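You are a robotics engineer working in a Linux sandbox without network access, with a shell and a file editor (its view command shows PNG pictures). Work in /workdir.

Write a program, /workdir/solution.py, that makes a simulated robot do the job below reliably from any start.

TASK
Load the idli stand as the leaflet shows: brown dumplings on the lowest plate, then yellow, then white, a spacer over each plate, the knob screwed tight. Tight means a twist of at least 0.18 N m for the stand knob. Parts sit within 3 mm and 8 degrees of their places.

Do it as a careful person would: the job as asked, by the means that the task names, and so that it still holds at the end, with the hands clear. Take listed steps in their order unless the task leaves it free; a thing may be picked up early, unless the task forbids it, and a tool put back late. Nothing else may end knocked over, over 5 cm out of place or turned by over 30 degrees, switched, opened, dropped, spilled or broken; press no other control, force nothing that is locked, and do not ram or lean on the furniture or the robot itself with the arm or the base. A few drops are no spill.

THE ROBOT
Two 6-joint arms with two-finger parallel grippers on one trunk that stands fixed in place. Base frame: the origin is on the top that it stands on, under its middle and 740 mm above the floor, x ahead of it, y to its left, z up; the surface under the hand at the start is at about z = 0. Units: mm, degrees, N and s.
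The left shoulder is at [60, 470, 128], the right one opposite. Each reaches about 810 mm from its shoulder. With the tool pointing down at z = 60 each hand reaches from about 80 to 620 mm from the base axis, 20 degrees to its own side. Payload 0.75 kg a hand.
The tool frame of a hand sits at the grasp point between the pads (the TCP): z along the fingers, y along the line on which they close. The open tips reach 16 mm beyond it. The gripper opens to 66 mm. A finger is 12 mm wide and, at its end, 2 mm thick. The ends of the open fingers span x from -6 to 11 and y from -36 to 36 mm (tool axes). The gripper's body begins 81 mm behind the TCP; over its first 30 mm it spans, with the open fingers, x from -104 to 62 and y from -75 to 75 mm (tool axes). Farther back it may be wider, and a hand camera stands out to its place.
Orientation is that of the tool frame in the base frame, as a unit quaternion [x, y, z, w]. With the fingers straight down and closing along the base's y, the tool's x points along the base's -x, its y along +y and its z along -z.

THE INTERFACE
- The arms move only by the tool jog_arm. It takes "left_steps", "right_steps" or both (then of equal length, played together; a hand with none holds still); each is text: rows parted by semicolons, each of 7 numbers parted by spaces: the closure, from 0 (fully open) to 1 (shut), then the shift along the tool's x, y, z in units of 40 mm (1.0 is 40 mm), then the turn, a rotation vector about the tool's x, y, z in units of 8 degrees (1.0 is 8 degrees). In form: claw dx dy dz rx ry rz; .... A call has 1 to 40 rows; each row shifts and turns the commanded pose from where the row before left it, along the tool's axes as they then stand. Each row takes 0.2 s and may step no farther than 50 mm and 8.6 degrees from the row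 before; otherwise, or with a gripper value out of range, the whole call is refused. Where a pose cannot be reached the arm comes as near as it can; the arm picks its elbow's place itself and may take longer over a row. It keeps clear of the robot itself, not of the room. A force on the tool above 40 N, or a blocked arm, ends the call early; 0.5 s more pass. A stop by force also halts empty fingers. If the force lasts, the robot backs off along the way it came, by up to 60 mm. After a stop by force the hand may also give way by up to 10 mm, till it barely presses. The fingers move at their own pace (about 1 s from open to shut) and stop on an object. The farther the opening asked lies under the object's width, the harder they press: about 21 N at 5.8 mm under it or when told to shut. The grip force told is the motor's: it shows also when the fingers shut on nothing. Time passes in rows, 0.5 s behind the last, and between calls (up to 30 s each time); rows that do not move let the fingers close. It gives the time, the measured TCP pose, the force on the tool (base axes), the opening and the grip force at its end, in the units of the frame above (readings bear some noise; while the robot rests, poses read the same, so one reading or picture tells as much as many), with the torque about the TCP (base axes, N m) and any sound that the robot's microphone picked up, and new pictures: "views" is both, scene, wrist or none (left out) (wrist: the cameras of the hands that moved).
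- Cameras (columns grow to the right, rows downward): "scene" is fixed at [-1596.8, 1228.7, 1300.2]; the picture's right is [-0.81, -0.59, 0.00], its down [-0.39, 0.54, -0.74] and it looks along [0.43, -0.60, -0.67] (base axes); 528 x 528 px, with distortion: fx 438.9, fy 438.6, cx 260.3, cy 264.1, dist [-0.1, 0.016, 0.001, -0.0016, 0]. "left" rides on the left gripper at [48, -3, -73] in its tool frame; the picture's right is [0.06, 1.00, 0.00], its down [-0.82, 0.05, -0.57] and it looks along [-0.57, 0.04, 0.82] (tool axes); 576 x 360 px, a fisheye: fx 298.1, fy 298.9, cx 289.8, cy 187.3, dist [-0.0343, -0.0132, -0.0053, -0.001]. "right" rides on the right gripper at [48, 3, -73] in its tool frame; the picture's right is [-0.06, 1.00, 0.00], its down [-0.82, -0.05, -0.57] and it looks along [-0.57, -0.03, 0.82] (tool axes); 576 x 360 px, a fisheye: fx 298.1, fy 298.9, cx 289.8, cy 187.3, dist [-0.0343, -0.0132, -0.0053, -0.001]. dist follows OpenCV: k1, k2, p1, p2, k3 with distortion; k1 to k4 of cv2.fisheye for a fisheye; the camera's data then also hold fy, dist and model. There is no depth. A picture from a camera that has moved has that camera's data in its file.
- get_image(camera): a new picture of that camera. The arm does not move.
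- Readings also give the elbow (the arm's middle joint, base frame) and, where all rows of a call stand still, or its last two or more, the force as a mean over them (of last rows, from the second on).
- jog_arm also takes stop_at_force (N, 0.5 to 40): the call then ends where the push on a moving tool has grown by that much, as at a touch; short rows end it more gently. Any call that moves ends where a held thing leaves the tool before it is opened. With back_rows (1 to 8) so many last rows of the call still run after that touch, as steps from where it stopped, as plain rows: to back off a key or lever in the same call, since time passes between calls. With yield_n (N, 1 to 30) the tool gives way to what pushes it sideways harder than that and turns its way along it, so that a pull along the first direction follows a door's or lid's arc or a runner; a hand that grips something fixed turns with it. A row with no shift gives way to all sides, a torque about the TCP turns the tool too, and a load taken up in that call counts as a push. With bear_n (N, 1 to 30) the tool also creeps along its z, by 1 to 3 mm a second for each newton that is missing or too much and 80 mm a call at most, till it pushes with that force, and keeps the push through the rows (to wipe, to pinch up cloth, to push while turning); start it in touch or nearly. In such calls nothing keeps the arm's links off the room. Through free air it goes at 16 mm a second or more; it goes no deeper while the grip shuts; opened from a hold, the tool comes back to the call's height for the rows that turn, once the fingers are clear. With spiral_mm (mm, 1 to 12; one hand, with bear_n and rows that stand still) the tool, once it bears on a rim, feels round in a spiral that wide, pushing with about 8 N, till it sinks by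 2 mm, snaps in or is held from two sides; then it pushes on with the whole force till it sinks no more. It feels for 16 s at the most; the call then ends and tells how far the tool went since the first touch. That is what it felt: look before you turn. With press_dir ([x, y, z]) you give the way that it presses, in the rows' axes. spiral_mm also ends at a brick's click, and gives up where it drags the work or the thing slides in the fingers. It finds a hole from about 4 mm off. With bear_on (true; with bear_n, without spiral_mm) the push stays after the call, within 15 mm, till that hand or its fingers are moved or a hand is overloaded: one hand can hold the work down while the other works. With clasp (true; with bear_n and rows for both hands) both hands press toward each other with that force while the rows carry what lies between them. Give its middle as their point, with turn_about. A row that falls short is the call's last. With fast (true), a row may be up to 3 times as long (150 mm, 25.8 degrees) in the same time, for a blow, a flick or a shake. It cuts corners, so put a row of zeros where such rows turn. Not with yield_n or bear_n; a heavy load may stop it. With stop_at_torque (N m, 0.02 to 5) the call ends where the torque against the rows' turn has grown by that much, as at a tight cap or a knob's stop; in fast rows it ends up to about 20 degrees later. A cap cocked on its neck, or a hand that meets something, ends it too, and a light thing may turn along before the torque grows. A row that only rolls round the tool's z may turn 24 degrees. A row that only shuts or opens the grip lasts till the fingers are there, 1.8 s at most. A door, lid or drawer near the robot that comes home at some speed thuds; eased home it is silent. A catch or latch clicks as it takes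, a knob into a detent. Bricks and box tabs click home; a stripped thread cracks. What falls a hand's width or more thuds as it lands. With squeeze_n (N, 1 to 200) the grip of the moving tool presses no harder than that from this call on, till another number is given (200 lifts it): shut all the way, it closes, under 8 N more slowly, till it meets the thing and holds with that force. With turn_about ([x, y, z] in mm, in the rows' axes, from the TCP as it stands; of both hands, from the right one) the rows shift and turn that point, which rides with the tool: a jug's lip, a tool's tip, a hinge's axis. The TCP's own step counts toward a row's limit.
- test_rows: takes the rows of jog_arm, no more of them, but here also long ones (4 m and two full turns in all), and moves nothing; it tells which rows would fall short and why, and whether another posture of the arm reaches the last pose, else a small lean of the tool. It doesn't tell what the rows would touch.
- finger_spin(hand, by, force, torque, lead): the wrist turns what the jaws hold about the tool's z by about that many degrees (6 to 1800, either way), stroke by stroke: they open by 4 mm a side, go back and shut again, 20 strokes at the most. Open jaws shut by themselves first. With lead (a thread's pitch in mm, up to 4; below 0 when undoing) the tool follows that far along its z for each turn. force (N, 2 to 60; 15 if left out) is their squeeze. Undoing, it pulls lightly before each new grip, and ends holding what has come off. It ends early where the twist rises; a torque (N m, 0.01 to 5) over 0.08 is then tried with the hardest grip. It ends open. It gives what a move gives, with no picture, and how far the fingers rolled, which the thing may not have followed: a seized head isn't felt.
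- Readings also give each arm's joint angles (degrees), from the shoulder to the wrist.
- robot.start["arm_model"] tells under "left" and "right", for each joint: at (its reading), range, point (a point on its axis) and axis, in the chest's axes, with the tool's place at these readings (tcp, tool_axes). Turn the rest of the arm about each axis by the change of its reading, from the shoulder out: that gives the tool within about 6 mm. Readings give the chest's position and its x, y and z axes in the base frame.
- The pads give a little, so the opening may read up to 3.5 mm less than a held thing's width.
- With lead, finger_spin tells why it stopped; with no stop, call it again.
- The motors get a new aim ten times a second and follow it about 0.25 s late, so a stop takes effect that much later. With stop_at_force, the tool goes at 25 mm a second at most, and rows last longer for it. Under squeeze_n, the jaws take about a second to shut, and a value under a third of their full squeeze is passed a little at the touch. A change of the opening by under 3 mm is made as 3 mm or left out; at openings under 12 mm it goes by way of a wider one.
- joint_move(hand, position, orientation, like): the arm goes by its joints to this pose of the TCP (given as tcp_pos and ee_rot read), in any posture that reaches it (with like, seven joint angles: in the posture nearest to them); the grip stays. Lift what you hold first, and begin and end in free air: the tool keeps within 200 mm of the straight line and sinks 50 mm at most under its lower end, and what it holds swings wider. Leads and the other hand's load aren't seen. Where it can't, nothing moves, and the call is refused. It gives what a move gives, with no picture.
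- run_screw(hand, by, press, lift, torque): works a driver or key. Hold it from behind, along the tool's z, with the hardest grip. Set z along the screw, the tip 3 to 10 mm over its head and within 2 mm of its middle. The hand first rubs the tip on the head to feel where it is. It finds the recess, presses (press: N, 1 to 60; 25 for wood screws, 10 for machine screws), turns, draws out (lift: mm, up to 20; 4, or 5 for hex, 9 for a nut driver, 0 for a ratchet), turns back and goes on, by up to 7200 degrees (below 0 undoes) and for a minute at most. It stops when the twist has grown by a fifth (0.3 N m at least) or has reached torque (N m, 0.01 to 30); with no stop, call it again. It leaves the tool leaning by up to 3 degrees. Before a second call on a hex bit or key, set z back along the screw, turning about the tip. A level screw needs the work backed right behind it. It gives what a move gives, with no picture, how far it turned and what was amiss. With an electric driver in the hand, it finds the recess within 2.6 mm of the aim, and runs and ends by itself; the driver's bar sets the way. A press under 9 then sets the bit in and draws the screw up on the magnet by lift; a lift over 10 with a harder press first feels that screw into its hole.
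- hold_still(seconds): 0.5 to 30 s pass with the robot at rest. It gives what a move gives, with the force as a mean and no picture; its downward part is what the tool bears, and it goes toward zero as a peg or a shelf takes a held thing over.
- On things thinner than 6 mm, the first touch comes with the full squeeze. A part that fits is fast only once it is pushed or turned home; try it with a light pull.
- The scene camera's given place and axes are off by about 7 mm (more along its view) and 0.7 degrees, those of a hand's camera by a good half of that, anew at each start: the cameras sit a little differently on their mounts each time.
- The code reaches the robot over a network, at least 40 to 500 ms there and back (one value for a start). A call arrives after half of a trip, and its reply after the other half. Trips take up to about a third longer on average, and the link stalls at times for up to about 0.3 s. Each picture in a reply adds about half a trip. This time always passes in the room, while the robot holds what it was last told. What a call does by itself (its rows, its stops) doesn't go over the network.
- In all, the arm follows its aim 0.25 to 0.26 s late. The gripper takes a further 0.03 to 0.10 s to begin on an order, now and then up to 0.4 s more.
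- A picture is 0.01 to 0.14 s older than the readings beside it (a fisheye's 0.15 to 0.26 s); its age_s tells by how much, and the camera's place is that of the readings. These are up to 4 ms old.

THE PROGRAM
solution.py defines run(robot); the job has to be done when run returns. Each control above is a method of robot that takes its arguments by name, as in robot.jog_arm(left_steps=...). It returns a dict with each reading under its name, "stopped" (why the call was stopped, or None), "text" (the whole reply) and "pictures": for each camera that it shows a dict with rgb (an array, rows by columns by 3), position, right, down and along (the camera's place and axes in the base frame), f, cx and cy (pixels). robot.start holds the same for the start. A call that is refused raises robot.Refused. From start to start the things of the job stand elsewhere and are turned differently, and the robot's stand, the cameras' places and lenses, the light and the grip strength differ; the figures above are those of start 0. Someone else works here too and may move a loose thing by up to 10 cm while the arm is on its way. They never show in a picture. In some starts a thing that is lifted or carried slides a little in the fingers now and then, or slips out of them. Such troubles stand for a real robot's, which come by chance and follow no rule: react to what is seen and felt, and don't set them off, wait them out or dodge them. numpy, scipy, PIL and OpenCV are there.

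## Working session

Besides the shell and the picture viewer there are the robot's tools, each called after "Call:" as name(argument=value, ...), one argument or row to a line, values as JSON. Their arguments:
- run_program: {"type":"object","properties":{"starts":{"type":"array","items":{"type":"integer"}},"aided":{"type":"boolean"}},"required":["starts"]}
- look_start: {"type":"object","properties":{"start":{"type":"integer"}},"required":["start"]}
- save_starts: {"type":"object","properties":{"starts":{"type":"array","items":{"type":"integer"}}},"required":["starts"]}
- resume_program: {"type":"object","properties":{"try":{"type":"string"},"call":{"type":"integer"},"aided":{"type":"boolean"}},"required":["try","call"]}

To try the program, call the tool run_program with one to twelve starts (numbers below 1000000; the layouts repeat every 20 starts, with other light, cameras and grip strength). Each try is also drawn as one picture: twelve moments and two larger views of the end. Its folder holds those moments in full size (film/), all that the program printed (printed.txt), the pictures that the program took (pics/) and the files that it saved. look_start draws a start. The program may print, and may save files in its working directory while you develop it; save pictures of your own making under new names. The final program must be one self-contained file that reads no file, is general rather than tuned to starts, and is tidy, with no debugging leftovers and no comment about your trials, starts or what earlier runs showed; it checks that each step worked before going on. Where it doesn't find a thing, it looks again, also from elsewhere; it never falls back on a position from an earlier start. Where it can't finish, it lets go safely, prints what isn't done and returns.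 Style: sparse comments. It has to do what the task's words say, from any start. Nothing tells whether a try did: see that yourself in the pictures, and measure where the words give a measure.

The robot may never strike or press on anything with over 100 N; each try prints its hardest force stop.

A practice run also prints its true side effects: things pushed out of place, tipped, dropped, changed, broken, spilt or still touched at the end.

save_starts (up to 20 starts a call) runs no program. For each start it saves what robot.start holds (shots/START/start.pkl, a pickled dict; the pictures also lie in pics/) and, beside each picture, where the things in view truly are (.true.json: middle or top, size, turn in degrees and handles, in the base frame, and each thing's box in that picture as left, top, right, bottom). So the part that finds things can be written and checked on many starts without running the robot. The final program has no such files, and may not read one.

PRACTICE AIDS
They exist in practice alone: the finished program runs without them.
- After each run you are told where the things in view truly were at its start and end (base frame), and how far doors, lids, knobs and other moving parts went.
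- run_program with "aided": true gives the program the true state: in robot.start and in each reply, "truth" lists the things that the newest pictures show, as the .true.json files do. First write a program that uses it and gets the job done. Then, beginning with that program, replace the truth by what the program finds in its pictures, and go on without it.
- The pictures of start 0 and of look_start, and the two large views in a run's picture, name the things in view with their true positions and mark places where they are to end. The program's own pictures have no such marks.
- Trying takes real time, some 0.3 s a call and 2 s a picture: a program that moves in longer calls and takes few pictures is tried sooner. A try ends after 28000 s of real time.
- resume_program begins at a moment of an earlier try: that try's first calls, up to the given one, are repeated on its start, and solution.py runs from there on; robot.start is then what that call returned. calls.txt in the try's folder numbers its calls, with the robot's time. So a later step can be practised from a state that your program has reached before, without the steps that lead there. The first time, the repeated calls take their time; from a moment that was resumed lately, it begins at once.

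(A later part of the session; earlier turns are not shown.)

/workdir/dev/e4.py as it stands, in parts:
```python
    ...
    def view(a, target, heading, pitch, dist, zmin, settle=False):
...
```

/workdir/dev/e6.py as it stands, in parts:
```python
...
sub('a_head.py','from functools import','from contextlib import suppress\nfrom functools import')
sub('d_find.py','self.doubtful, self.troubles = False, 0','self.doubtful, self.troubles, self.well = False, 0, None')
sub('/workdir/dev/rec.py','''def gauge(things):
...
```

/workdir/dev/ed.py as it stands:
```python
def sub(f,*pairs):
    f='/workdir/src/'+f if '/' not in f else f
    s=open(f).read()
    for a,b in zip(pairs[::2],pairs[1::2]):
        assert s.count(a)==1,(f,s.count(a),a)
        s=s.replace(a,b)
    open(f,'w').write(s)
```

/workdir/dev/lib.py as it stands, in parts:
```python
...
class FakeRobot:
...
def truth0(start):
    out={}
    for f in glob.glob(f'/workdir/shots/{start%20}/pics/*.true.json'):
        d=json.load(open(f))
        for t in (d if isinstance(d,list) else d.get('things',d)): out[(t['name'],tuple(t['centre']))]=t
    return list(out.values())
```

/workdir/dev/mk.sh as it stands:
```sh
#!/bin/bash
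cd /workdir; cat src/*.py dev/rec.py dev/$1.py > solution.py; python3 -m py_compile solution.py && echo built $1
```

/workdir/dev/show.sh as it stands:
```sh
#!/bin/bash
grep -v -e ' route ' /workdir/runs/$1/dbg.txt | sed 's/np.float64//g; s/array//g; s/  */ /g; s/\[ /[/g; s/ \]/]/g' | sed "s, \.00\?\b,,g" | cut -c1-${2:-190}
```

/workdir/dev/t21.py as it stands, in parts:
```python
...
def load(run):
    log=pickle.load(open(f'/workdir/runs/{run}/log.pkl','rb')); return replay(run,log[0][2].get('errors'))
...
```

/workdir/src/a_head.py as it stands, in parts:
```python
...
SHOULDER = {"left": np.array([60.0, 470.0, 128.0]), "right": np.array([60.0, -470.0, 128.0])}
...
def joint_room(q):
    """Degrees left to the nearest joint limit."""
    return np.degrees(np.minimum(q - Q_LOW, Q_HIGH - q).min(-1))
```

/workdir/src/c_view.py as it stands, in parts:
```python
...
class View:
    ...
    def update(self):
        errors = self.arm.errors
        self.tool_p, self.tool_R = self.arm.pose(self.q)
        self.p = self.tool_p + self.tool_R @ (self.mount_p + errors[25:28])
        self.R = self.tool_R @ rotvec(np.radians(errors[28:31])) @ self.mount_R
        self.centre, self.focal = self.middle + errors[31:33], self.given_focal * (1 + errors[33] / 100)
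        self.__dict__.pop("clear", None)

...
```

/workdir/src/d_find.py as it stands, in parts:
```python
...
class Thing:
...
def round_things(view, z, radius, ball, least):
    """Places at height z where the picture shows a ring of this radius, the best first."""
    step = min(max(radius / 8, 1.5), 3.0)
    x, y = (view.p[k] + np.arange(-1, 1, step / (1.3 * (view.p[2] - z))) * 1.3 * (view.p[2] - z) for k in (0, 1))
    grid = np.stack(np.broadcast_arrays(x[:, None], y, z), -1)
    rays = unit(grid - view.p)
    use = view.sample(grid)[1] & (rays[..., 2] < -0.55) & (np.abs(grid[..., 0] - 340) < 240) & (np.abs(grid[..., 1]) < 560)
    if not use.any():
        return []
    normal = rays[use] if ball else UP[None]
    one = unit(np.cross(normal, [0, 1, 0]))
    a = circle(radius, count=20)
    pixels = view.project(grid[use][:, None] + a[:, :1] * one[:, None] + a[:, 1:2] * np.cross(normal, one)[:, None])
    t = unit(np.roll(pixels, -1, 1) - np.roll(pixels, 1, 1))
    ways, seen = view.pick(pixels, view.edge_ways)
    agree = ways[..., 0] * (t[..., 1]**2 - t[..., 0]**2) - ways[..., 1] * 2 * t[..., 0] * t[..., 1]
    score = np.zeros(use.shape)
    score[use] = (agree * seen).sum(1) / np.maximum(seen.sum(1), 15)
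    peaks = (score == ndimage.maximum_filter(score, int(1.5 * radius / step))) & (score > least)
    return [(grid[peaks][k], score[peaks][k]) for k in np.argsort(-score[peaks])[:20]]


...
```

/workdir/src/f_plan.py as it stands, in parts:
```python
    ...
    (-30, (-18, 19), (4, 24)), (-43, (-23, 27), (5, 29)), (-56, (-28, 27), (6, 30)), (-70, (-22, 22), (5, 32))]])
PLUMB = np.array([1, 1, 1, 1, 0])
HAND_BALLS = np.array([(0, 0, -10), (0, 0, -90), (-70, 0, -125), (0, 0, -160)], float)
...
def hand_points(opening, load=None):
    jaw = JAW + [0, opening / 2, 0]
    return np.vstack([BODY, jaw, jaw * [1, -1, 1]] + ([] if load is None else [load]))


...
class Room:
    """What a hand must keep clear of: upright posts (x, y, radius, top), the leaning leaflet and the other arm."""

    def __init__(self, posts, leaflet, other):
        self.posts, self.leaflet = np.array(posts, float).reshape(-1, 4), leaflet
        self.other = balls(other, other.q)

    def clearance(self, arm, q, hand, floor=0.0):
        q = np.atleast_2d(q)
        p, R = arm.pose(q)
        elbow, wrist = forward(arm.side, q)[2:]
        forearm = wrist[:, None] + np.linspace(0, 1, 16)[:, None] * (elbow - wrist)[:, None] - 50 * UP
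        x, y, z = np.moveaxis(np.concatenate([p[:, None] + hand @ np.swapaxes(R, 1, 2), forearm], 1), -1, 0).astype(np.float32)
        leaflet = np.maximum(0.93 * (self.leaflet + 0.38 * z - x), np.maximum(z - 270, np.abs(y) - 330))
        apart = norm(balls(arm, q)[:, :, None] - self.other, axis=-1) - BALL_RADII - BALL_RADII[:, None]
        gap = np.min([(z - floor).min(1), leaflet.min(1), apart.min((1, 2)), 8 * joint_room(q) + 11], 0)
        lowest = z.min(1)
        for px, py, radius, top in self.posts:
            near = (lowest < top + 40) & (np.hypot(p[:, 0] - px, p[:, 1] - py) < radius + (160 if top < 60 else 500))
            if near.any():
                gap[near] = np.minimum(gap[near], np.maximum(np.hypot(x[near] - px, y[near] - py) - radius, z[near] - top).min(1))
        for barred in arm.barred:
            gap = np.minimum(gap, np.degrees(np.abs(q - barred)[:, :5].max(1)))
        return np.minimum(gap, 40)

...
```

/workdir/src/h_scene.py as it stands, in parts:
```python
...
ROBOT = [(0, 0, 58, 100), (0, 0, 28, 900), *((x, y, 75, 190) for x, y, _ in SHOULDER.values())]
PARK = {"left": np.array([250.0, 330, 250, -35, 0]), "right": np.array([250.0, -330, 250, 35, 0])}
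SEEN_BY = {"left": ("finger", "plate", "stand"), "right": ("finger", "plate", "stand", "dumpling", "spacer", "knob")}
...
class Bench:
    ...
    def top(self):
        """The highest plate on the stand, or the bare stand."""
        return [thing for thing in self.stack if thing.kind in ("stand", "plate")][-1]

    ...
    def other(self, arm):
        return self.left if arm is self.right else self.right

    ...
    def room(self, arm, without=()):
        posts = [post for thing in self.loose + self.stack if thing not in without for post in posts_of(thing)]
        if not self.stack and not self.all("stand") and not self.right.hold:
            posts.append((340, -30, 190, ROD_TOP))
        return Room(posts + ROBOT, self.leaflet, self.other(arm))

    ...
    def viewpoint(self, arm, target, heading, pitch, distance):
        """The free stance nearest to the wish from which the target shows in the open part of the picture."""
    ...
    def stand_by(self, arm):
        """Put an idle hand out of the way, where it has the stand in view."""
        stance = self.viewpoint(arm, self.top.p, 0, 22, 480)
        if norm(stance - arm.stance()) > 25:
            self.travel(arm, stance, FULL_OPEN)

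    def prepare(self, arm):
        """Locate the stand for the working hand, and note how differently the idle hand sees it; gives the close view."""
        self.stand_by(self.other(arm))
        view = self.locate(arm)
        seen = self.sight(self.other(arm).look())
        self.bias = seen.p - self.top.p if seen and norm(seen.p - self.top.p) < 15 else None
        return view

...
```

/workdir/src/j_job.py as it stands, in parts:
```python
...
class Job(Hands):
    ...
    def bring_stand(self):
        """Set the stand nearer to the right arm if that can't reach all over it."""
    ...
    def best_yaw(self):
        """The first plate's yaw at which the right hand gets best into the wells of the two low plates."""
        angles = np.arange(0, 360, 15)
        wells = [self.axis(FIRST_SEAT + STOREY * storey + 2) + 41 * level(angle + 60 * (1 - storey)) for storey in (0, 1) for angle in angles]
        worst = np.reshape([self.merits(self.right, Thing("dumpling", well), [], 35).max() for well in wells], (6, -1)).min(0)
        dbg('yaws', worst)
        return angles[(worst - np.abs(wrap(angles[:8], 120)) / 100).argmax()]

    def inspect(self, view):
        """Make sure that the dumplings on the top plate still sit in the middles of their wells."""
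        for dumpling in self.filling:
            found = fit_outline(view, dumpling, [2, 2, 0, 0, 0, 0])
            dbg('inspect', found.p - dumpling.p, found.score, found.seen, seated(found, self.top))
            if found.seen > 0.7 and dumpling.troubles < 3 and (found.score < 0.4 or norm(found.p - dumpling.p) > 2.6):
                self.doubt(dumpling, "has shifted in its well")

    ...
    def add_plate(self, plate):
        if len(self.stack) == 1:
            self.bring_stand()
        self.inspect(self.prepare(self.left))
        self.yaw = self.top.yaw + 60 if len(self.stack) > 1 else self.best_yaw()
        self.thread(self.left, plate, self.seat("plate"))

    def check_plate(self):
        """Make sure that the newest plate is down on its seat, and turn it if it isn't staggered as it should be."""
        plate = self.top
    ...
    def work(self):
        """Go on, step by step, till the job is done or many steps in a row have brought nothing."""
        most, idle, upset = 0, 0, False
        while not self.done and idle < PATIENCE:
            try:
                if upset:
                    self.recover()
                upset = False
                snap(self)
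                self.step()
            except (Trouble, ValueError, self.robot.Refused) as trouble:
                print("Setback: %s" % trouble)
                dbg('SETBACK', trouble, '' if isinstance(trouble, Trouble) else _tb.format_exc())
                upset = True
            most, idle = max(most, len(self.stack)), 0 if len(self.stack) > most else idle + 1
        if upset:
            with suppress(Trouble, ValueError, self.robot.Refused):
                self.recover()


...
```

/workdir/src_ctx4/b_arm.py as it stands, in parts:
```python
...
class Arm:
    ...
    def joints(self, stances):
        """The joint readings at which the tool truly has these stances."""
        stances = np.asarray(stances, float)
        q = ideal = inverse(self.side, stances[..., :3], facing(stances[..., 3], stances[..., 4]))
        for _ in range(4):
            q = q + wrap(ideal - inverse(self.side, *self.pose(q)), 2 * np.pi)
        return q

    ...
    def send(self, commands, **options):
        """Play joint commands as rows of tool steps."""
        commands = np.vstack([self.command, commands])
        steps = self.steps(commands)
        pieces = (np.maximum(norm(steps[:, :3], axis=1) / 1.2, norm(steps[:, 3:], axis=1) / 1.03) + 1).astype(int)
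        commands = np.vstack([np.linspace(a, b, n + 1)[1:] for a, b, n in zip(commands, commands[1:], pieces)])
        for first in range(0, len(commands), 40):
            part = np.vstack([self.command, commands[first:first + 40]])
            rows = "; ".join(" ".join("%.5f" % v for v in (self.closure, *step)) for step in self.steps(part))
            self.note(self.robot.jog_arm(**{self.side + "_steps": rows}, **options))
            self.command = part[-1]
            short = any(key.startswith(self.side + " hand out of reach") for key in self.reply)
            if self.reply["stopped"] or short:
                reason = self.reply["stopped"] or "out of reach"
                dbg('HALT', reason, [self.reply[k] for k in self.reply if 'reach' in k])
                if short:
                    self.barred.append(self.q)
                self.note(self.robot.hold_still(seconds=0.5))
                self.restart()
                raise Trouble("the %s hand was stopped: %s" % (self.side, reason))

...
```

```bash
cd /workdir/dev; python3 - <<'E'
from lib import *
for s in range(20):
    T=truth0(s)
    print(s,[(t['centre'],t['yaw']) for t in T if t['name']=='idli stand'],[t['yaw'] for t in T if 'plate' in t['name']])
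print([t for t in truth0(0) if t['name']=='idli stand'])
E
cd ..; dev/show.sh 030_start101 | grep -E 'sight|choose|leave plate|inhand plate' | sed -n 1,200p | awk 'NR%1==0' | grep -E 'plate' | cut -c1-150 | head -70
```

```text
0 [([298.0, -39.0, 92.0], -98.0)] [-90.0, -90.0, -90.0]
1 [([352.0, -76.0, 92.0], -106.0)] [-90.0, -90.0, -90.0]
2 [([354.0, 32.0, 92.0], -103.0)] [-90.0, -90.0, -90.0]
3 [([400.0, -3.0, 92.0], -71.0)] [-89.0, -89.0, -89.0]
4 [([318.0, -15.0, 92.0], -101.0)] [-90.0, -90.0, -90.0]
5 [([327.0, -14.0, 92.0], -101.0)] [-90.0, -90.0, -90.0]
6 [([309.0, 34.0, 92.0], -89.0)] [-89.0, -89.0, -89.0]
7 [([308.0, -72.0, 92.0], -87.0)] [-90.0, -90.0, -90.0]
8 [([327.0, -74.0, 92.0], -88.0)] [-90.0, -90.0, -90.0]
9 [([319.0, -24.0, 92.0], -109.0)] [-90.0, -90.0, -90.0]
10 [([327.0, 39.0, 92.0], -85.0)] [-90.0, -90.0, -90.0]
11 [([306.0, 42.0, 92.0], -90.0)] [-89.0, -89.0, -89.0]
12 [([363.0, -41.0, 92.0], -97.0)] [-90.0, -90.0, -90.0]
13 [([313.0, 34.0, 92.0], -114.0)] [-89.0, -89.0, -89.0]
14 [([385.0, -24.0, 92.0], -107.0)] [-90.0, -90.0, -90.0]
15 [([380.0, -63.0, 92.0], -90.0)] [-90.0, -90.0, -90.0]
16 [([308.0, -41.0, 92.0], -91.0)] [-89.0, -89.0, -89.0]
17 [([340.0, -48.0, 92.0], -89.0)] [-89.0, -89.0, -89.0]
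18 [([281.0, -51.0, 92.0], -108.0)] [-89.0, -89.0, -89.0]
19 [([333.0, -114.0, 92.0], -91.0)] [-89.0, -89.0, -89.0]
[{'name': 'idli stand', 'centre': [298.0, -39.0, 92.0], 'size': [120.0, 120.0, 184.0], 'yaw': -98.0, 'tilt': 0, 'foot_top_z': [0.0, 184.0], 'box': [169, -11, 302, 137]}]
 77 121.4 choose left plate 13.79 15.43 -185.00 -65.00 42
 89 144.6 inhand plate [-0.21 0.01 1.22] [0.26 0.15 0.29] 0.61 0.61 T(0.3 0.2 0.9 y0 t0)
 93 155.3 inhand plate [0.01 -0.02 0.47] [-0.11 0.34 -0.12] 0.55 0.55 T(0.4 0.9 0.6 y-0 t0)
100 164.2 inhand plate [0.19 -0.1 0.2] [-0.01 -0.18 -0.01] 0.53 0.53 T(0.2 0.5 0.8 y-0 t0)
103 169.1 inhand plate [-0.29 -0.07 -0.12] [-0.18 -0.12 -0.19] 0.52 0.52 T(0.7 1.1 0.8 y-1 t0)
104 171.3 leave plate [0.24 -1.4 -0.89] miss [0.29 -1.44 2.04] T(0.1 0.8 0.9 y0 t0)
111 182.8 sight right plate [0.64 -0.91 0.] 0.70 0.99 119.47 12 0.13 T(-0.2 0.3 0.0 y0 t0)
113 184.4 sight left plate [-0.42 0.07 0.] 0.60 1.00 119.58 12 -1.41 T(0.1 0.3 0.0 y0 t0)
129 211.2 sight right plate [-0.27 0.51 0.] 0.55 0.68 119.31 6 0.31 T(0.1 -0.3 0.0 y1 t0)
137 220.7 sight right plate [0.35 -0.16 0.] 0.64 0.71 119.21 5 -0.55 T(-0.5 -0.2 0.0 y1 t2)
151 237.7 sight right plate [0.08 0.03 0.] 0.62 0.68 120.58 5 -0.45 T(-0.6 -0.3 0.0 y0 t3)
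167 267.1 sight right plate [0.03 -0.77 0.] 0.69 0.70 121.26 7 1.30 T(-0.8 0.2 0.0 y-0 t3)
172 273.9 sight right plate [-0.34 0.5 0.] 0.78 0.73 121.22 8 0.38 T(-0.2 0.2 0.0 y-0 t0)
186 300.9 sight right plate [-0. -0.41 0.] 0.63 0.72 121.00 7 0.14 T(-0.2 0.6 0.0 y-0 t0)
192 309.4 sight right plate [-0.35 0.29 0.] 0.72 0.75 120.82 7 0.26 T(0.1 0.4 0.0 y0 t0)
208 328.2 sight right plate [0.03 -0.03 0.] 0.72 0.74 120.69 6 0.17 T(0.2 0.3 0.0 y0 t0)
213 338.3 sight right plate [0.56 -0.02 0.] 0.80 0.99 120.93 12 0.25 T(-0.3 0.4 0.0 y-0 t0)
215 339.9 sight left plate [-0.37 0.08 0.] 0.63 1.00 120.99 12 -0.45 T(0.0 0.2 0.0 y-0 t0)
235 369.9 sight left plate [-0.52 0.22 0.] 0.64 1.00 121.15 12 -0.49 T(0.1 0.1 0.0 y-0 t0)
253 394.5 sight left plate [-1.37 -0.35 0.] 0.80 0.99 120.80 12 -0.73 T(1.0 0.9 0.0 y0 t0)
255 396.1 sight right plate [1. -1.13 0.] 0.62 1.00 120.91 7 -1.10 T(0.0 1.8 0.0 y-0 t0)
255 396.1 choose left plate 13.08 15.89 -5.00 -65.00 42
265 409.4 inhand plate [0. -0.19 0.07] [0.01 0.51 0.01] 0.60 0.60 T(-0.3 -0.6 1.0 y0 t0)
269 417.4 inhand plate [-0.05 0.13 0.2] [-0. -0.55 -0.01] 0.61 0.61 T(0.4 1.0 0.4 y0 t1)
271 419.4 sight right plate [1.06 -1.03 0.] 0.60 1.00 121.02 7 -1.96 T(0.0 1.8 0.0 y-0 t0)
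278 427.9 inhand plate [0.56 0.25 0.23] [-0.1 0.64 -0.11] 0.59 0.59 T(0.2 0.9 0.9 y-0 t0)
281 432.1 inhand plate [-0.48 -0.49 -0.26] [-0.2 0.05 -0.22] 0.57 0.57 T(0.6 0.1 0.5 y-0 t1)
281 432.1 leave plate [1.34 -1.23 1.52] miss [1.75 -0.89 1.01] T(0.6 0.1 0.5 y-0 t1)
288 444.1 sight right plate [1.83 -0.89 0.] 0.66 0.99 -59.28 11 0.19 T(0.4 -0.3 0.0 y0 t0)
290 445.7 sight left plate [-0.94 0.32 0.] 0.58 1.00 -59.08 9 -0.58 T(1.0 -0.6 0.0 y-0 t0)
305 473.2 sight right plate [-0.87 -0.17 0.] 0.52 0.70 -59.11 7 0.59 T(1.0 0.1 0.0 y0 t0)
311 480.9 sight right plate [0.67 0.39 0.] 0.68 0.90 -59.26 10 1.60 T(-0.0 -0.3 0.0 y0 t1)
325 507.3 sight right plate [0.57 -1.07 0.] 0.47 0.79 -58.76 9 -0.02 T(-0.4 0.6 0.0 y-0 t1)
330 514.0 sight right plate [0.01 0.01 0.] 0.60 0.87 -56.45 9 0.27 T(-0.2 0.6 0.0 y0 t0)
345 537.4 sight right plate [-0.47 1.18 0.] 0.49 0.68 -56.23 7 0.01 T(0.2 -0.6 0.0 y0 t0)
351 545.6 sight right plate [0.11 -0.59 0.] 0.71 0.90 -55.78 10 0.22 T(0.2 0.1 0.0 y-0 t0)
362 560.0 sight right plate [-0.06 0.24 0.] 0.72 0.91 -55.74 10 0.13 T(0.2 -0.2 0.0 y-0 t0)
366 564.4 sight right plate [0.26 0.08 0.] 0.76 0.98 -55.91 12 0.23 T(-0.0 -0.4 0.0 y-0 t0)
368 566.1 sight left plate [-0.47 0.15 0.] 0.67 1.00 -55.28 11 -0.46 T(0.4 -0.5 0.0 y-1 t0)
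383 585.6 sight left plate [-0.45 -0. 0.] 0.67 1.00 -55.63 11 -0.16 T(0.4 -0.3 0.0 y-0 t0)
400 609.4 sight left plate [-1.19 -0.47 0.] 0.73 1.00 -55.80 11 -0.55 T(1.1 0.3 0.0 y-0 t0)
402 611.0 sight right plate [0.56 -1.04 0.] 0.60 1.00 -55.70 6 -0.71 T(0.6 1.2 0.0 y-0 t0)
402 611.0 choose left plate 13.87 15.92 -190.00 -65.00 42
412 626.0 inhand plate [0.32 0.1 -0.6] [0.01 0.21 0.01] 0.62 0.62 T(-0.6 -0.0 0.5 y0 t0)
416 637.0 inhand plate [0.04 -0.08 0.54] [-0.29 0.16 -0.32] 0.55 0.55 T(0.2 0.7 0.1 y-1 t0)
418 639.2 sight right plate [0.73 -0.69 0.] 0.59 1.00 -55.85 8 -0.79 T(0.4 0.9 0.0 y-0 t0)
430 652.3 inhand plate [0.12 0.11 0.6] [-0.83 0.98 -0.91] 0.51 0.51 T(-0.7 1.4 0.6 y-1 t1)
433 656.0 inhand plate [0.39 0.05 -0.34] [0.06 0.22 0.06] 0.48 0.48 T(-0.6 1.0 0.7 y-1 t1)
434 658.5 leave plate [1.11 0.06 0.68] miss [1.14 0.36 6.93] T(-0.0 0.1 1.3 y-0 t1)
441 670.2 sight right plate [1.15 0.53 0.] 0.71 0.99 3.56 12 0.16 T(-0.1 -0.3 0.0 y0 t0)
443 671.8 sight left plate [-0.69 0.39 0.] 0.59 1.00 3.71 12 -2.08 T(0.6 -0.7 0.0 y0 t0)
458 695.5 sight right plate [-0.07 0.63 0.] 0.54 0.68 3.29 8 0.47 T(0.2 -0.8 0.0 y1 t0)
463 702.3 sight right plate [0.43 -0.01 0.] 0.57 0.70 3.72 8 -0.14 T(-0.6 -0.1 0.0 y0 t2)
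474 716.4 sight right plate [0.02 -0.58 0.] 0.59 0.70 2.31 8 -0.65 T(-0.7 0.5 0.0 y-0 t3)
485 731.1 sight right plate [-0.43 0.16 0.] 0.59 0.70 2.11 8 -0.80 T(-0.3 0.2 0.0 y-0 t3)
499 756.4 sight right plate [-0.69 0.3 0.] 0.53 0.69 1.44 6 -1.45 T(0.4 -0.1 0.0 y0 t3)
505 764.0 sight right plate [0.05 -0.07 0.] 0.76 0.87 2.02 10 0.36 T(0.5 -0.7 0.0 y-0 t0)
519 786.8 sight right plate [1.2 -0.75 0.] 0.45 0.72 1.81 7 0.29 T(-0.6 0.1 0.0 y0 t0)
525 794.6 sight right plate [-0.85 0.15 0.] 0.68 0.86 1.59 10 0.13 T(0.4 -0.2 0.0 y0 t0)
535 807.9 sight right plate [0.01 -0.07 0.] 0.68 0.87 1.60 11 -0.04 T(0.3 -0.1 0.0 y0 t0)
539 812.7 sight right plate [0.03 0.03 0.] 0.79 0.99 1.81 12 -0.02 T(0.2 -0.1 0.0 y0 t0)
541 814.3 sight left plate [-0.68 0.89 0.] 0.69 1.00 1.77 12 -0.82 T(0.9 -0.9 0.0 y0 t0)
```

```bash
cd /workdir/dev; python3 - <<'E'
from ed import sub
sub('d_find.py','''    step = min(max(radius / 8, 1.5), 3.0)
    x, y = (view.p[k] + np.arange(-1, 1, step / (1.3 * (view.p[2] - z))) * 1.3 * (view.p[2] - z) for k in (0, 1))
''','''    step, span = min(max(radius / 8, 1.5), 3.0), max(1.3 * (view.p[2] - z), 10)
    x, y = (view.p[k] + np.arange(-span, span, step) for k in (0, 1))
''')
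sub('b_arm.py','''                if short:
''','''                if short or "arm on" in reason:
''')
sub('f_plan.py','''PLUMB = np''','''RIGHT_WALL, FAR_WALL = -600.0, 640.0
PLUMB = np''',
'''the leaning leaflet and the other arm."""''','''the leaning leaflet, the walls and the other arm."""''',
'''        gap = np.min([(z - floor).min(1), leaflet.min(1), apart.min((1, 2)), 8 * joint_room(q) + 11], 0)
''','''        upper_arm = SHOULDER[arm.side][1] + 300 * np.sin(q[:, 1] - 0.2) * np.sin(q[:, 0])
        walls = np.min([y.min(1) - RIGHT_WALL, upper_arm - 10 - RIGHT_WALL, FAR_WALL - x.max(1)], 0)
        gap = np.min([(z - floor).min(1), leaflet.min(1), walls, apart.min((1, 2)), 8 * joint_room(q) + 11], 0)
''')
sub('h_scene.py','''"right": np.array([250.0, -330, 250, 35, 0])''','''"right": np.array([270.0, -330, 250, 35, 0])''')
sub('j_job.py','''            self.bring_stand()
        self.inspect(self.prepare(self.left))
        self.yaw = self.top.yaw + 60 if len(self.stack) > 1 else self.best_yaw()
''','''            self.bring_stand()
            self.stand_by(self.left)
            self.yaw = self.best_yaw()
        self.inspect(self.prepare(self.left))
        if len(self.stack) > 1:
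            self.yaw = self.top.yaw + 60
''','''except (Trouble, ValueError, self.robot.Refused) as trouble:''','''except Exception as trouble:''',
'''with suppress(Trouble, ValueError, self.robot.Refused):''','''with suppress(Exception):''')
E
cat > t37.py <<'E'
from t21 import *
import base64
def job_from(run,call=None):
    S=pickle.load(open(f'/workdir/runs/{run}/snaps.pkl','rb')); call=call or max(S)
    s=pickle.loads(S[call]); log=pickle.load(open(f'/workdir/runs/{run}/log.pkl','rb'))
    job=Job(FakeRobot(log[0][2])); vars(job).update(s['state'])
    def th(d):
        t=Thing(d['kind'],d['p']); vars(t).update(d); return t
    job.loose,job.stack,job.places=([th(d) for d in s[k]] for k in ('loose','stack','places'))
    for a in (job.left,job.right):
        vars(a).update(s['arms'][a.side]); a.q=a.goal
    return job,sorted(S)
if __name__=='__main__':
  for run in ('030_start100','030_start101','030_start102','030_start107'):
    job,calls=job_from(run)
    job,_=job_from(run,calls[min(len(calls)-1,1)])
    job.stack=job.stack[:1]
    for p in (job.stack[0].p.copy(),(280,-20,0),(300,-80,0),(380,-120,0)):
      job.stack[0].p[:]=p
      out=[]
      for arm in (job.left,job.right):
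        o=job.other(arm); o.q=o.joints(PARK[o.side])
        st=job.viewpoint(arm,job.top.p,0,22,480); q=arm.joints(st)
        out.append((st.round(),np.degrees(q[:3]).round(),round(job.room(arm).clearance(arm,arm.joints(PARK[arm.side]),hand_points(66))[0])))
      job.left.q=job.left.joints(out[0][0])
      dbg=lambda *a: print(*a)
      print(run,np.round(p),out,job.best_yaw())
E
python3 t37.py
```

```text
030_start100 [294. -61.   0.] [(array([191., 173., 301., -66.,  22.]), array([-65.,  -9.,  88.]), 40), (array([ 229., -308.,  301.,   75.,   22.]), array([ 29., -23.,  98.]), 40)] 90
030_start100 [280 -20   0] [(array([175., 213., 301., -66.,  22.]), array([-64., -17.,  94.]), 40), (array([ 231., -271.,  301.,   79.,   22.]), array([ 37., -18.,  95.]), 40)] 105
030_start100 [300 -80   0] [(array([198., 154., 301., -66.,  22.]), array([-65.,  -5.,  85.]), 40), (array([ 227., -325.,  301.,   73.,   22.]), array([ 25., -25.,  99.]), 40)] 90
030_start100 [ 380 -120    0] [(array([258., 105., 301., -62.,  22.]), array([-60.,   8.,  71.]), 40), (array([ 262., -347.,  301.,   63.,   22.]), array([ 17., -22.,  98.]), 40)] 0
030_start101 [345. -97.   0.] [(array([230., 131., 301., -63.,  22.]), array([-64.,   2.,  78.]), 40), (array([ 248., -334.,  301.,   68.,   22.]), array([ 22., -22.,  98.]), 40)] 90
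030_start101 [280 -20   0] [(array([175., 213., 301., -66.,  22.]), array([-66., -16.,  94.]), 40), (array([ 231., -271.,  301.,   79.,   22.]), array([ 38., -17.,  95.]), 40)] 105
030_start101 [300 -80   0] [(array([198., 154., 301., -66.,  22.]), array([-67.,  -5.,  84.]), 40), (array([ 227., -325.,  301.,   73.,   22.]), array([ 26., -24.,  99.]), 40)] 90
030_start101 [ 380 -120    0] [(array([258., 105., 301., -62.,  22.]), array([-62.,   9.,  70.]), 40), (array([ 262., -347.,  301.,   63.,   22.]), array([ 18., -22.,  97.]), 40)] 15
030_start102 [289. -26.   0.] [(array([182., 206., 301., -65.,  22.]), array([-65., -15.,  93.]), 40), (array([ 235., -276.,  301.,   78.,   22.]), array([ 36., -18.,  95.]), 40)] 30
030_start102 [280 -20   0] [(array([175., 213., 301., -66.,  22.]), array([-66., -17.,  94.]), 40), (array([ 231., -271.,  301.,   79.,   22.]), array([ 38., -18.,  95.]), 40)] 105
030_start102 [300 -80   0] [(array([198., 154., 301., -66.,  22.]), array([-66.,  -5.,  85.]), 40), (array([ 227., -325.,  301.,   73.,   22.]), array([ 26., -25.,  99.]), 40)] 45
030_start102 [ 380 -120    0] [(array([258., 105., 301., -62.,  22.]), array([-61.,   8.,  71.]), 40), (array([ 262., -347.,  301.,   63.,   22.]), array([ 17., -22.,  98.]), 40)] 45
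030_start107 [303. -75.   0.] [(array([199., 158., 301., -66.,  22.]), array([-66.,  -5.,  85.]), 40), (array([ 230., -320.,  301.,   73.,   22.]), array([ 28., -24.,  98.]), 40)] 90
030_start107 [280 -20   0] [(array([175., 213., 301., -66.,  22.]), array([-66., -16.,  94.]), 40), (array([ 231., -271.,  301.,   79.,   22.]), array([ 39., -18.,  95.]), 40)] 30
030_start107 [300 -80   0] [(array([198., 154., 301., -66.,  22.]), array([-67.,  -4.,  84.]), 40), (array([ 227., -325.,  301.,   73.,   22.]), array([ 27., -25.,  99.]), 40)] 90
030_start107 [ 380 -120    0] [(array([258., 105., 301., -62.,  22.]), array([-62.,   9.,  70.]), 40), (array([ 262., -347.,  301.,   63.,   22.]), array([ 18., -22.,  97.]), 40)] 0
```

```bash
cd /workdir; dev/mk.sh x3
```

```text
built x3
```

Call:
run_program(
  starts=[100,102,105,101,112,104],
  aided=true,
)

```text
start 100: the program ran to its end; ended at 1097 s after 747 calls; force stops 0; side effects: none; picture: runs/031_start100/film.png
truly, at the start (base frame, mm): idli stand middle [298.0, -39.0, 92.0], turned -98.0 degrees; idli plate middle [249.0, 163.0, 18.0], turned -90.0 degrees; brass spacer middle [417.0, -178.0, 15.0], turned -89.0 degrees; brown dumpling middle [210.0, -198.0, 23.0], turned -89.0 degrees; brown dumpling middle [280.0, -272.0, 23.0], turned -89.0 degrees; brown dumpling middle [350.0, -346.0, 23.0], turned -89.0 degrees; idli plate middle [249.0, 327.0, 18.0], turned -90.0 degrees; brass spacer middle [418.0, -233.0, 15.0], turned -89.0 degrees; yellow dumpling middle [279.0, -197.0, 23.0], turned -89.0 degrees; yellow dumpling middle [349.0, -271.0, 23.0], turned -89.0 degrees; yellow dumpling middle [212.0, -348.0, 23.0], turned -89.0 degrees; idli plate middle [391.0, 245.0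, 18.0], turned -90.0 degrees; brass spacer middle [418.0, -288.0, 15.0], turned -89.0 degrees; white dumpling middle [348.0, -196.0, 23.0], turned -89.0 degrees; white dumpling middle [211.0, -273.0, 23.0], turned -89.0 degrees; white dumpling middle [281.0, -347.0, 23.0], turned -89.0 degrees
truly, at the end (base frame, mm): idli stand middle [296.0, -63.0, 92.0], turned -119.0 degrees; idli plate middle [296.0, -64.0, 34.0], turned -22.0 degrees; brown dumpling middle [271.0, -33.0, 41.0], turned -48.0 degrees; idli plate middle [296.0, -63.0, 134.0], turned -22.0 degrees; yellow dumpling middle [312.0, -27.0, 91.0], turned 129.0 degrees; idli plate middle [296.0, -64.0, 84.0], turned -82.0 degrees; brass spacer middle [296.0, -63.0, 159.0], turned -81.0 degrees; white dumpling middle [337.0, -56.0, 141.0], turned -32.0 degrees; white dumpling middle [271.0, -31.0, 141.0], turned -170.0 degrees; white dumpling middle [280.0, -101.0, 141.0], turned -64.0 degrees; stand knob middle [296.0, -63.0, 181.0], turned 151.0 degrees; blue tray middle [313.0, -272.0, 7.0], turned -89.0 degrees; green tray middle [320.0, 245.0, 7.0], turned -90.0 degrees; leaflet middle [571.0, -35.0, 133.0], turned -90.0 degrees
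The stand is loaded and its knob is tight.

start 102: the program ran to its end; ended at 3089 s after 1762 calls; force stops 0; side effects: none; picture: runs/031_start102/film.png
truly, at the start (base frame, mm): idli stand middle [354.0, 32.0, 92.0], turned -103.0 degrees; idli plate middle [299.0, 213.0, 18.0], turned -90.0 degrees; brown dumpling middle [268.0, -150.0, 23.0], turned -90.0 degrees; brown dumpling middle [337.0, -225.0, 23.0], turned -90.0 degrees; brown dumpling middle [406.0, -300.0, 23.0], turned -90.0 degrees; idli plate middle [299.0, 377.0, 18.0], turned -90.0 degrees; brass spacer middle [475.0, -188.0, 15.0], turned -90.0 degrees; yellow dumpling middle [337.0, -150.0, 23.0], turned -90.0 degrees; yellow dumpling middle [406.0, -225.0, 23.0], turned -90.0 degrees; yellow dumpling middle [268.0, -300.0, 23.0], turned -90.0 degrees; idli plate middle [441.0, 295.0, 18.0], turned -90.0 degrees; brass spacer middle [475.0, -243.0, 15.0], turned -90.0 degrees; white dumpling middle [406.0, -150.0, 23.0], turned -90.0 degrees; white dumpling middle [268.0, -225.0, 23.0], turned -90.0 degrees; white dumpling middle [337.0, -300.0, 23.0], turned -90.0 degrees; stand knob middle [475.0, -308.0, 16.0], turned -90.0 degrees
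truly, at the end (base frame, mm): idli stand middle [293.0, -28.0, 92.0], turned -166.0 degrees; idli plate middle [293.0, -29.0, 34.0], turned -122.0 degrees; brown dumpling middle [329.0, -8.0, 41.0], turned -143.0 degrees; idli plate middle [292.0, -29.0, 134.0], turned -123.0 degrees; yellow dumpling middle [294.0, 12.0, 91.0], turned 174.0 degrees; idli plate middle [293.0, -28.0, 84.0], turned 58.0 degrees; brass spacer middle [293.0, -29.0, 159.0], turned -159.0 degrees; white dumpling middle [326.0, -11.0, 141.0], turned -149.0 degrees; white dumpling middle [290.0, -69.0, 141.0], turned 152.0 degrees; white dumpling middle [257.0, -6.0, 141.0], turned -133.0 degrees; stand knob middle [293.0, -28.0, 181.0], turned -173.0 degrees; green tray middle [370.0, 295.0, 7.0], turned -90.0 degrees; blue tray middle [370.0, -225.0, 7.0], turned -90.0 degrees
Setback: the dumpling has shifted in its well
Setback: a dumpling is not to be found
Setback: a dumpling is not to be found
Setback: a dumpling is not to be found
Setback: a dumpling is not to be found
Setback: a dumpling is not to be found
Setback: a dumpling is not to be found
Setback: a dumpling is not to be found
Setback: a dumpling is not to be found
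Setback: a dumpling is not to be found
Setback: a dumpling is not to be found
Setback: a dumpling is not to be found
Setback: a dumpling is not to be found
Setback: a dumpling is not to be found
Setback: a dumpling is not to be found
Setback: a dumpling is not to be found
Not done: white, the last check.

start 105: the program ran to its end; ended at 2879 s after 1682 calls; force stops 0; side effects: none; picture: runs/031_start105/film.png
truly, at the start (base frame, mm): idli stand middle [327.0, -14.0, 92.0], turned -101.0 degrees; idli plate middle [299.0, 213.0, 18.0], turned -90.0 degrees; brown dumpling middle [260.0, -167.0, 23.0], turned -88.0 degrees; brown dumpling middle [331.0, -239.0, 23.0], turned -88.0 degrees; brown dumpling middle [403.0, -311.0, 23.0], turned -88.0 degrees; idli plate middle [299.0, 377.0, 18.0], turned -90.0 degrees; brass spacer middle [468.0, -196.0, 15.0], turned -88.0 degrees; yellow dumpling middle [328.0, -164.0, 23.0], turned -88.0 degrees; yellow dumpling middle [400.0, -236.0, 23.0], turned -88.0 degrees; yellow dumpling middle [266.0, -317.0, 23.0], turned -88.0 degrees; idli plate middle [441.0, 295.0, 18.0], turned -90.0 degrees; brass spacer middle [470.0, -251.0, 15.0], turned -88.0 degrees; white dumpling middle [397.0, -161.0, 23.0], turned -88.0 degrees; white dumpling middle [263.0, -242.0, 23.0], turned -88.0 degrees; white dumpling middle [335.0, -314.0, 23.0], turned -88.0 degrees; stand knob middle [473.0, -316.0, 16.0], turned -88.0 degrees
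truly, at the end (base frame, mm): idli stand middle [291.0, -51.0, 92.0], turned 155.0 degrees; idli plate middle [291.0, -51.0, 34.0], turned -102.0 degrees; brown dumpling middle [318.0, -22.0, 42.0], turned -131.0 degrees; brown dumpling middle [252.0, -43.0, 41.0], turned 115.0 degrees; idli plate middle [291.0, -52.0, 134.0], turned -103.0 degrees; yellow dumpling middle [331.0, -62.0, 91.0], turned -37.0 degrees; yellow dumpling middle [262.0, -81.0, 91.0], turned -97.0 degrees; yellow dumpling middle [280.0, -11.0, 91.0], turned 179.0 degrees; idli plate middle [291.0, -51.0, 84.0], turned -165.0 degrees; brass spacer middle [292.0, -51.0, 159.0], turned 165.0 degrees; white dumpling middle [303.0, -90.0, 141.0], turned -139.0 degrees; white dumpling middle [319.0, -23.0, 141.0], turned 110.0 degrees; white dumpling middle [251.0, -43.0, 141.0], turned -152.0 degrees; stand knob middle [291.0, -51.0, 181.0], turned -133.0 degrees; green tray middle [370.0, 295.0, 7.0], turned -90.0 degrees; blue tray middle [364.0, -238.0, 7.0], turned -88.0 degrees
Setback: the knob is not on the rod
Setback: a knob is not to be found
Setback: a knob is not to be found
Setback: a knob is not to be found
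Setback: a knob is not to be found
Setback: a knob is not to be found
Setback: a knob is not to be found
Setback: a knob is not to be found
Setback: a knob is not to be found
Setback: a knob is not to be found
Setback: a knob is not to be found
Setback: a knob is not to be found
Setback: a knob is not to be found
Setback: a knob is not to be found
Setback: a knob is not to be found
Setback: a knob is not to be found
Setback: a knob is not to be found
Setback: a knob is not to be found
Not done: knob, tightening the knob, the last check.

start 101: the program ran to its end; ended at 1493 s after 969 calls; force stops 0; side effects: none; picture: runs/031_start101/film.png
truly, at the start (base frame, mm): idli stand middle [352.0, -76.0, 92.0], turned -105.0 degrees; idli plate middle [299.0, 113.0, 18.0], turned -90.0 degrees; brass spacer middle [475.0, -233.0, 15.0], turned -90.0 degrees; brown dumpling middle [268.0, -250.0, 23.0], turned -90.0 degrees; brown dumpling middle [337.0, -325.0, 23.0], turned -90.0 degrees; brown dumpling middle [406.0, -400.0, 23.0], turned -90.0 degrees; idli plate middle [299.0, 277.0, 18.0], turned -90.0 degrees; brass spacer middle [475.0, -288.0, 15.0], turned -90.0 degrees; yellow dumpling middle [337.0, -250.0, 23.0], turned -90.0 degrees; yellow dumpling middle [406.0, -325.0, 23.0], turned -90.0 degrees; yellow dumpling middle [268.0, -400.0, 23.0], turned -90.0 degrees; idli plate middle [441.0, 195.0, 18.0], turned -90.0 degrees; brass spacer middle [475.0, -343.0, 15.0], turned -90.0 degrees; white dumpling middle [406.0, -250.0, 23.0], turned -90.0 degrees; white dumpling middle [268.0, -325.0, 23.0], turned -90.0 degrees; white dumpling middle [337.0, -400.0, 23.0], turned -90.0 degrees
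truly, at the end (base frame, mm): idli stand middle [345.0, -100.0, 92.0], turned -111.0 degrees; idli plate middle [345.0, -101.0, 34.0], turned -6.0 degrees; brown dumpling middle [314.0, -77.0, 41.0], turned -33.0 degrees; idli plate middle [345.0, -101.0, 134.0], turned -6.0 degrees; yellow dumpling middle [350.0, -62.0, 91.0], turned 155.0 degrees; idli plate middle [345.0, -101.0, 84.0], turned -65.0 degrees; brass spacer middle [345.0, -101.0, 159.0], turned -100.0 degrees; white dumpling middle [381.0, -85.0, 141.0], turned -110.0 degrees; white dumpling middle [312.0, -80.0, 141.0], turned -137.0 degrees; white dumpling middle [339.0, -142.0, 141.0], turned -42.0 degrees; stand knob middle [345.0, -100.0, 181.0], turned -164.0 degrees; blue tray middle [370.0, -325.0, 7.0], turned -90.0 degrees; green tray middle [370.0, 195.0, 7.0], turned -90.0 degrees; yellow tray middle [205.0, 690.0, 18.0], turned -90.0 degrees
Setback: the dumpling was missed by the fingers
Setback: the dumpling has shifted in its well
Setback: the dumpling has shifted in its well
Setback: the dumpling has shifted in its well
Setback: the dumpling has shifted in its well
Setback: the dumpling has shifted in its well
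Not done: the last check.

start 112: the program ran to its end; ended at 1723 s after 1226 calls; force stops 0; side effects: none; picture: runs/031_start112/film.png
truly, at the start (base frame, mm): idli stand middle [363.0, -41.0, 92.0], turned -97.0 degrees; idli plate middle [303.0, 177.0, 18.0], turned -90.0 degrees; brass spacer middle [475.0, -183.0, 15.0], turned -90.0 degrees; brown dumpling middle [268.0, -200.0, 23.0], turned -90.0 degrees; brown dumpling middle [337.0, -275.0, 23.0], turned -90.0 degrees; brown dumpling middle [406.0, -350.0, 23.0], turned -90.0 degrees; idli plate middle [302.0, 341.0, 18.0], turned -90.0 degrees; brass spacer middle [475.0, -238.0, 15.0], turned -90.0 degrees; yellow dumpling middle [337.0, -200.0, 23.0], turned -90.0 degrees; yellow dumpling middle [406.0, -275.0, 23.0], turned -90.0 degrees; yellow dumpling middle [268.0, -350.0, 23.0], turned -90.0 degrees; idli plate middle [445.0, 259.0, 18.0], turned -90.0 degrees; brass spacer middle [475.0, -293.0, 15.0], turned -90.0 degrees; white dumpling middle [406.0, -200.0, 23.0], turned -90.0 degrees; white dumpling middle [268.0, -275.0, 23.0], turned -90.0 degrees; white dumpling middle [337.0, -350.0, 23.0], turned -90.0 degrees
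truly, at the end (base frame, mm): idli stand middle [302.0, -63.0, 92.0], turned -113.0 degrees; idli plate middle [302.0, -63.0, 34.0], turned -18.0 degrees; brown dumpling middle [275.0, -33.0, 41.0], turned -44.0 degrees; idli plate middle [301.0, -63.0, 134.0], turned -17.0 degrees; yellow dumpling middle [314.0, -25.0, 91.0], turned 152.0 degrees; yellow dumpling middle [263.0, -73.0, 91.0], turned -102.0 degrees; idli plate middle [302.0, -63.0, 84.0], turned -76.0 degrees; brass spacer middle [301.0, -63.0, 159.0], turned -76.0 degrees; white dumpling middle [342.0, -53.0, 141.0], turned -92.0 degrees; white dumpling middle [273.0, -34.0, 141.0], turned -163.0 degrees; white dumpling middle [289.0, -102.0, 141.0], turned -60.0 degrees; stand knob middle [302.0, -63.0, 181.0], turned 153.0 degrees; blue tray middle [370.0, -275.0, 7.0], turned -90.0 degrees; green tray middle [373.0, 259.0, 7.0], turned -90.0 degrees
Setback: the left hand was stopped: stopped in row 5 (left hand): the held thing left the tool; the commanded pose is now the measured one
The plate slipped out of the fingers.
Setback: the dumpling has shifted in its well
Setback: the dumpling has shifted in its well
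Setback: the dumpling has shifted in its well
Setback: the dumpling has shifted in its well
Setback: a dumpling is not to be found
Setback: a dumpling is not to be found
The stand is loaded and its knob is tight.

start 104: the program ran to its end; ended at 2847 s after 1666 calls; force stops 0; side effects: none; picture: runs/031_start104/film.png
truly, at the start (base frame, mm): idli stand middle [318.0, -15.0, 92.0], turned -101.0 degrees; idli plate middle [249.0, 213.0, 18.0], turned -90.0 degrees; brass spacer middle [418.0, -136.0, 15.0], turned -88.0 degrees; brown dumpling middle [212.0, -159.0, 23.0], turned -88.0 degrees; brown dumpling middle [283.0, -232.0, 23.0], turned -88.0 degrees; brown dumpling middle [354.0, -305.0, 23.0], turned -88.0 degrees; idli plate middle [249.0, 377.0, 18.0], turned -90.0 degrees; brass spacer middle [420.0, -191.0, 15.0], turned -88.0 degrees; yellow dumpling middle [281.0, -157.0, 23.0], turned -88.0 degrees; yellow dumpling middle [352.0, -230.0, 23.0], turned -88.0 degrees; yellow dumpling middle [216.0, -309.0, 23.0], turned -88.0 degrees; idli plate middle [391.0, 295.0, 18.0], turned -90.0 degrees; brass spacer middle [422.0, -245.0, 15.0], turned -88.0 degrees; white dumpling middle [350.0, -155.0, 23.0], turned -88.0 degrees; white dumpling middle [214.0, -234.0, 23.0], turned -88.0 degrees; white dumpling middle [285.0, -307.0, 23.0], turned -88.0 degrees
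truly, at the end (base frame, mm): idli stand middle [288.0, -31.0, 92.0], turned -164.0 degrees; idli plate middle [287.0, -30.0, 34.0], turned -123.0 degrees; brown dumpling middle [324.0, -12.0, 41.0], turned -147.0 degrees; brown dumpling middle [253.0, -8.0, 41.0], turned 134.0 degrees; idli plate middle [287.0, -31.0, 134.0], turned -125.0 degrees; yellow dumpling middle [290.0, 9.0, 91.0], turned 123.0 degrees; idli plate middle [287.0, -31.0, 84.0], turned 55.0 degrees; brass spacer middle [287.0, -31.0, 159.0], turned -69.0 degrees; white dumpling middle [324.0, -15.0, 141.0], turned 157.0 degrees; white dumpling middle [283.0, -72.0, 141.0], turned -78.0 degrees; white dumpling middle [254.0, -8.0, 141.0], turned -143.0 degrees; stand knob middle [288.0, -31.0, 181.0], turned 38.0 degrees; green tray middle [320.0, 295.0, 7.0], turned -90.0 degrees; blue tray middle [316.0, -231.0, 7.0], turned -88.0 degrees
Setback: the dumpling has shifted in its well
Setback: a dumpling is not to be found
Setback: a dumpling is not to be found
Setback: a dumpling is not to be found
Setback: a dumpling is not to be found
Setback: a dumpling is not to be found
Setback: a dumpling is not to be found
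Setback: a dumpling is not to be found
Setback: a dumpling is not to be found
Setback: a dumpling is not to be found
Setback: a dumpling is not to be found
Setback: a dumpling is not to be found
Setback: a dumpling is not to be found
Setback: a dumpling is not to be found
Setback: a dumpling is not to be found
Setback: a dumpling is not to be found
Not done: white, the last check.
```

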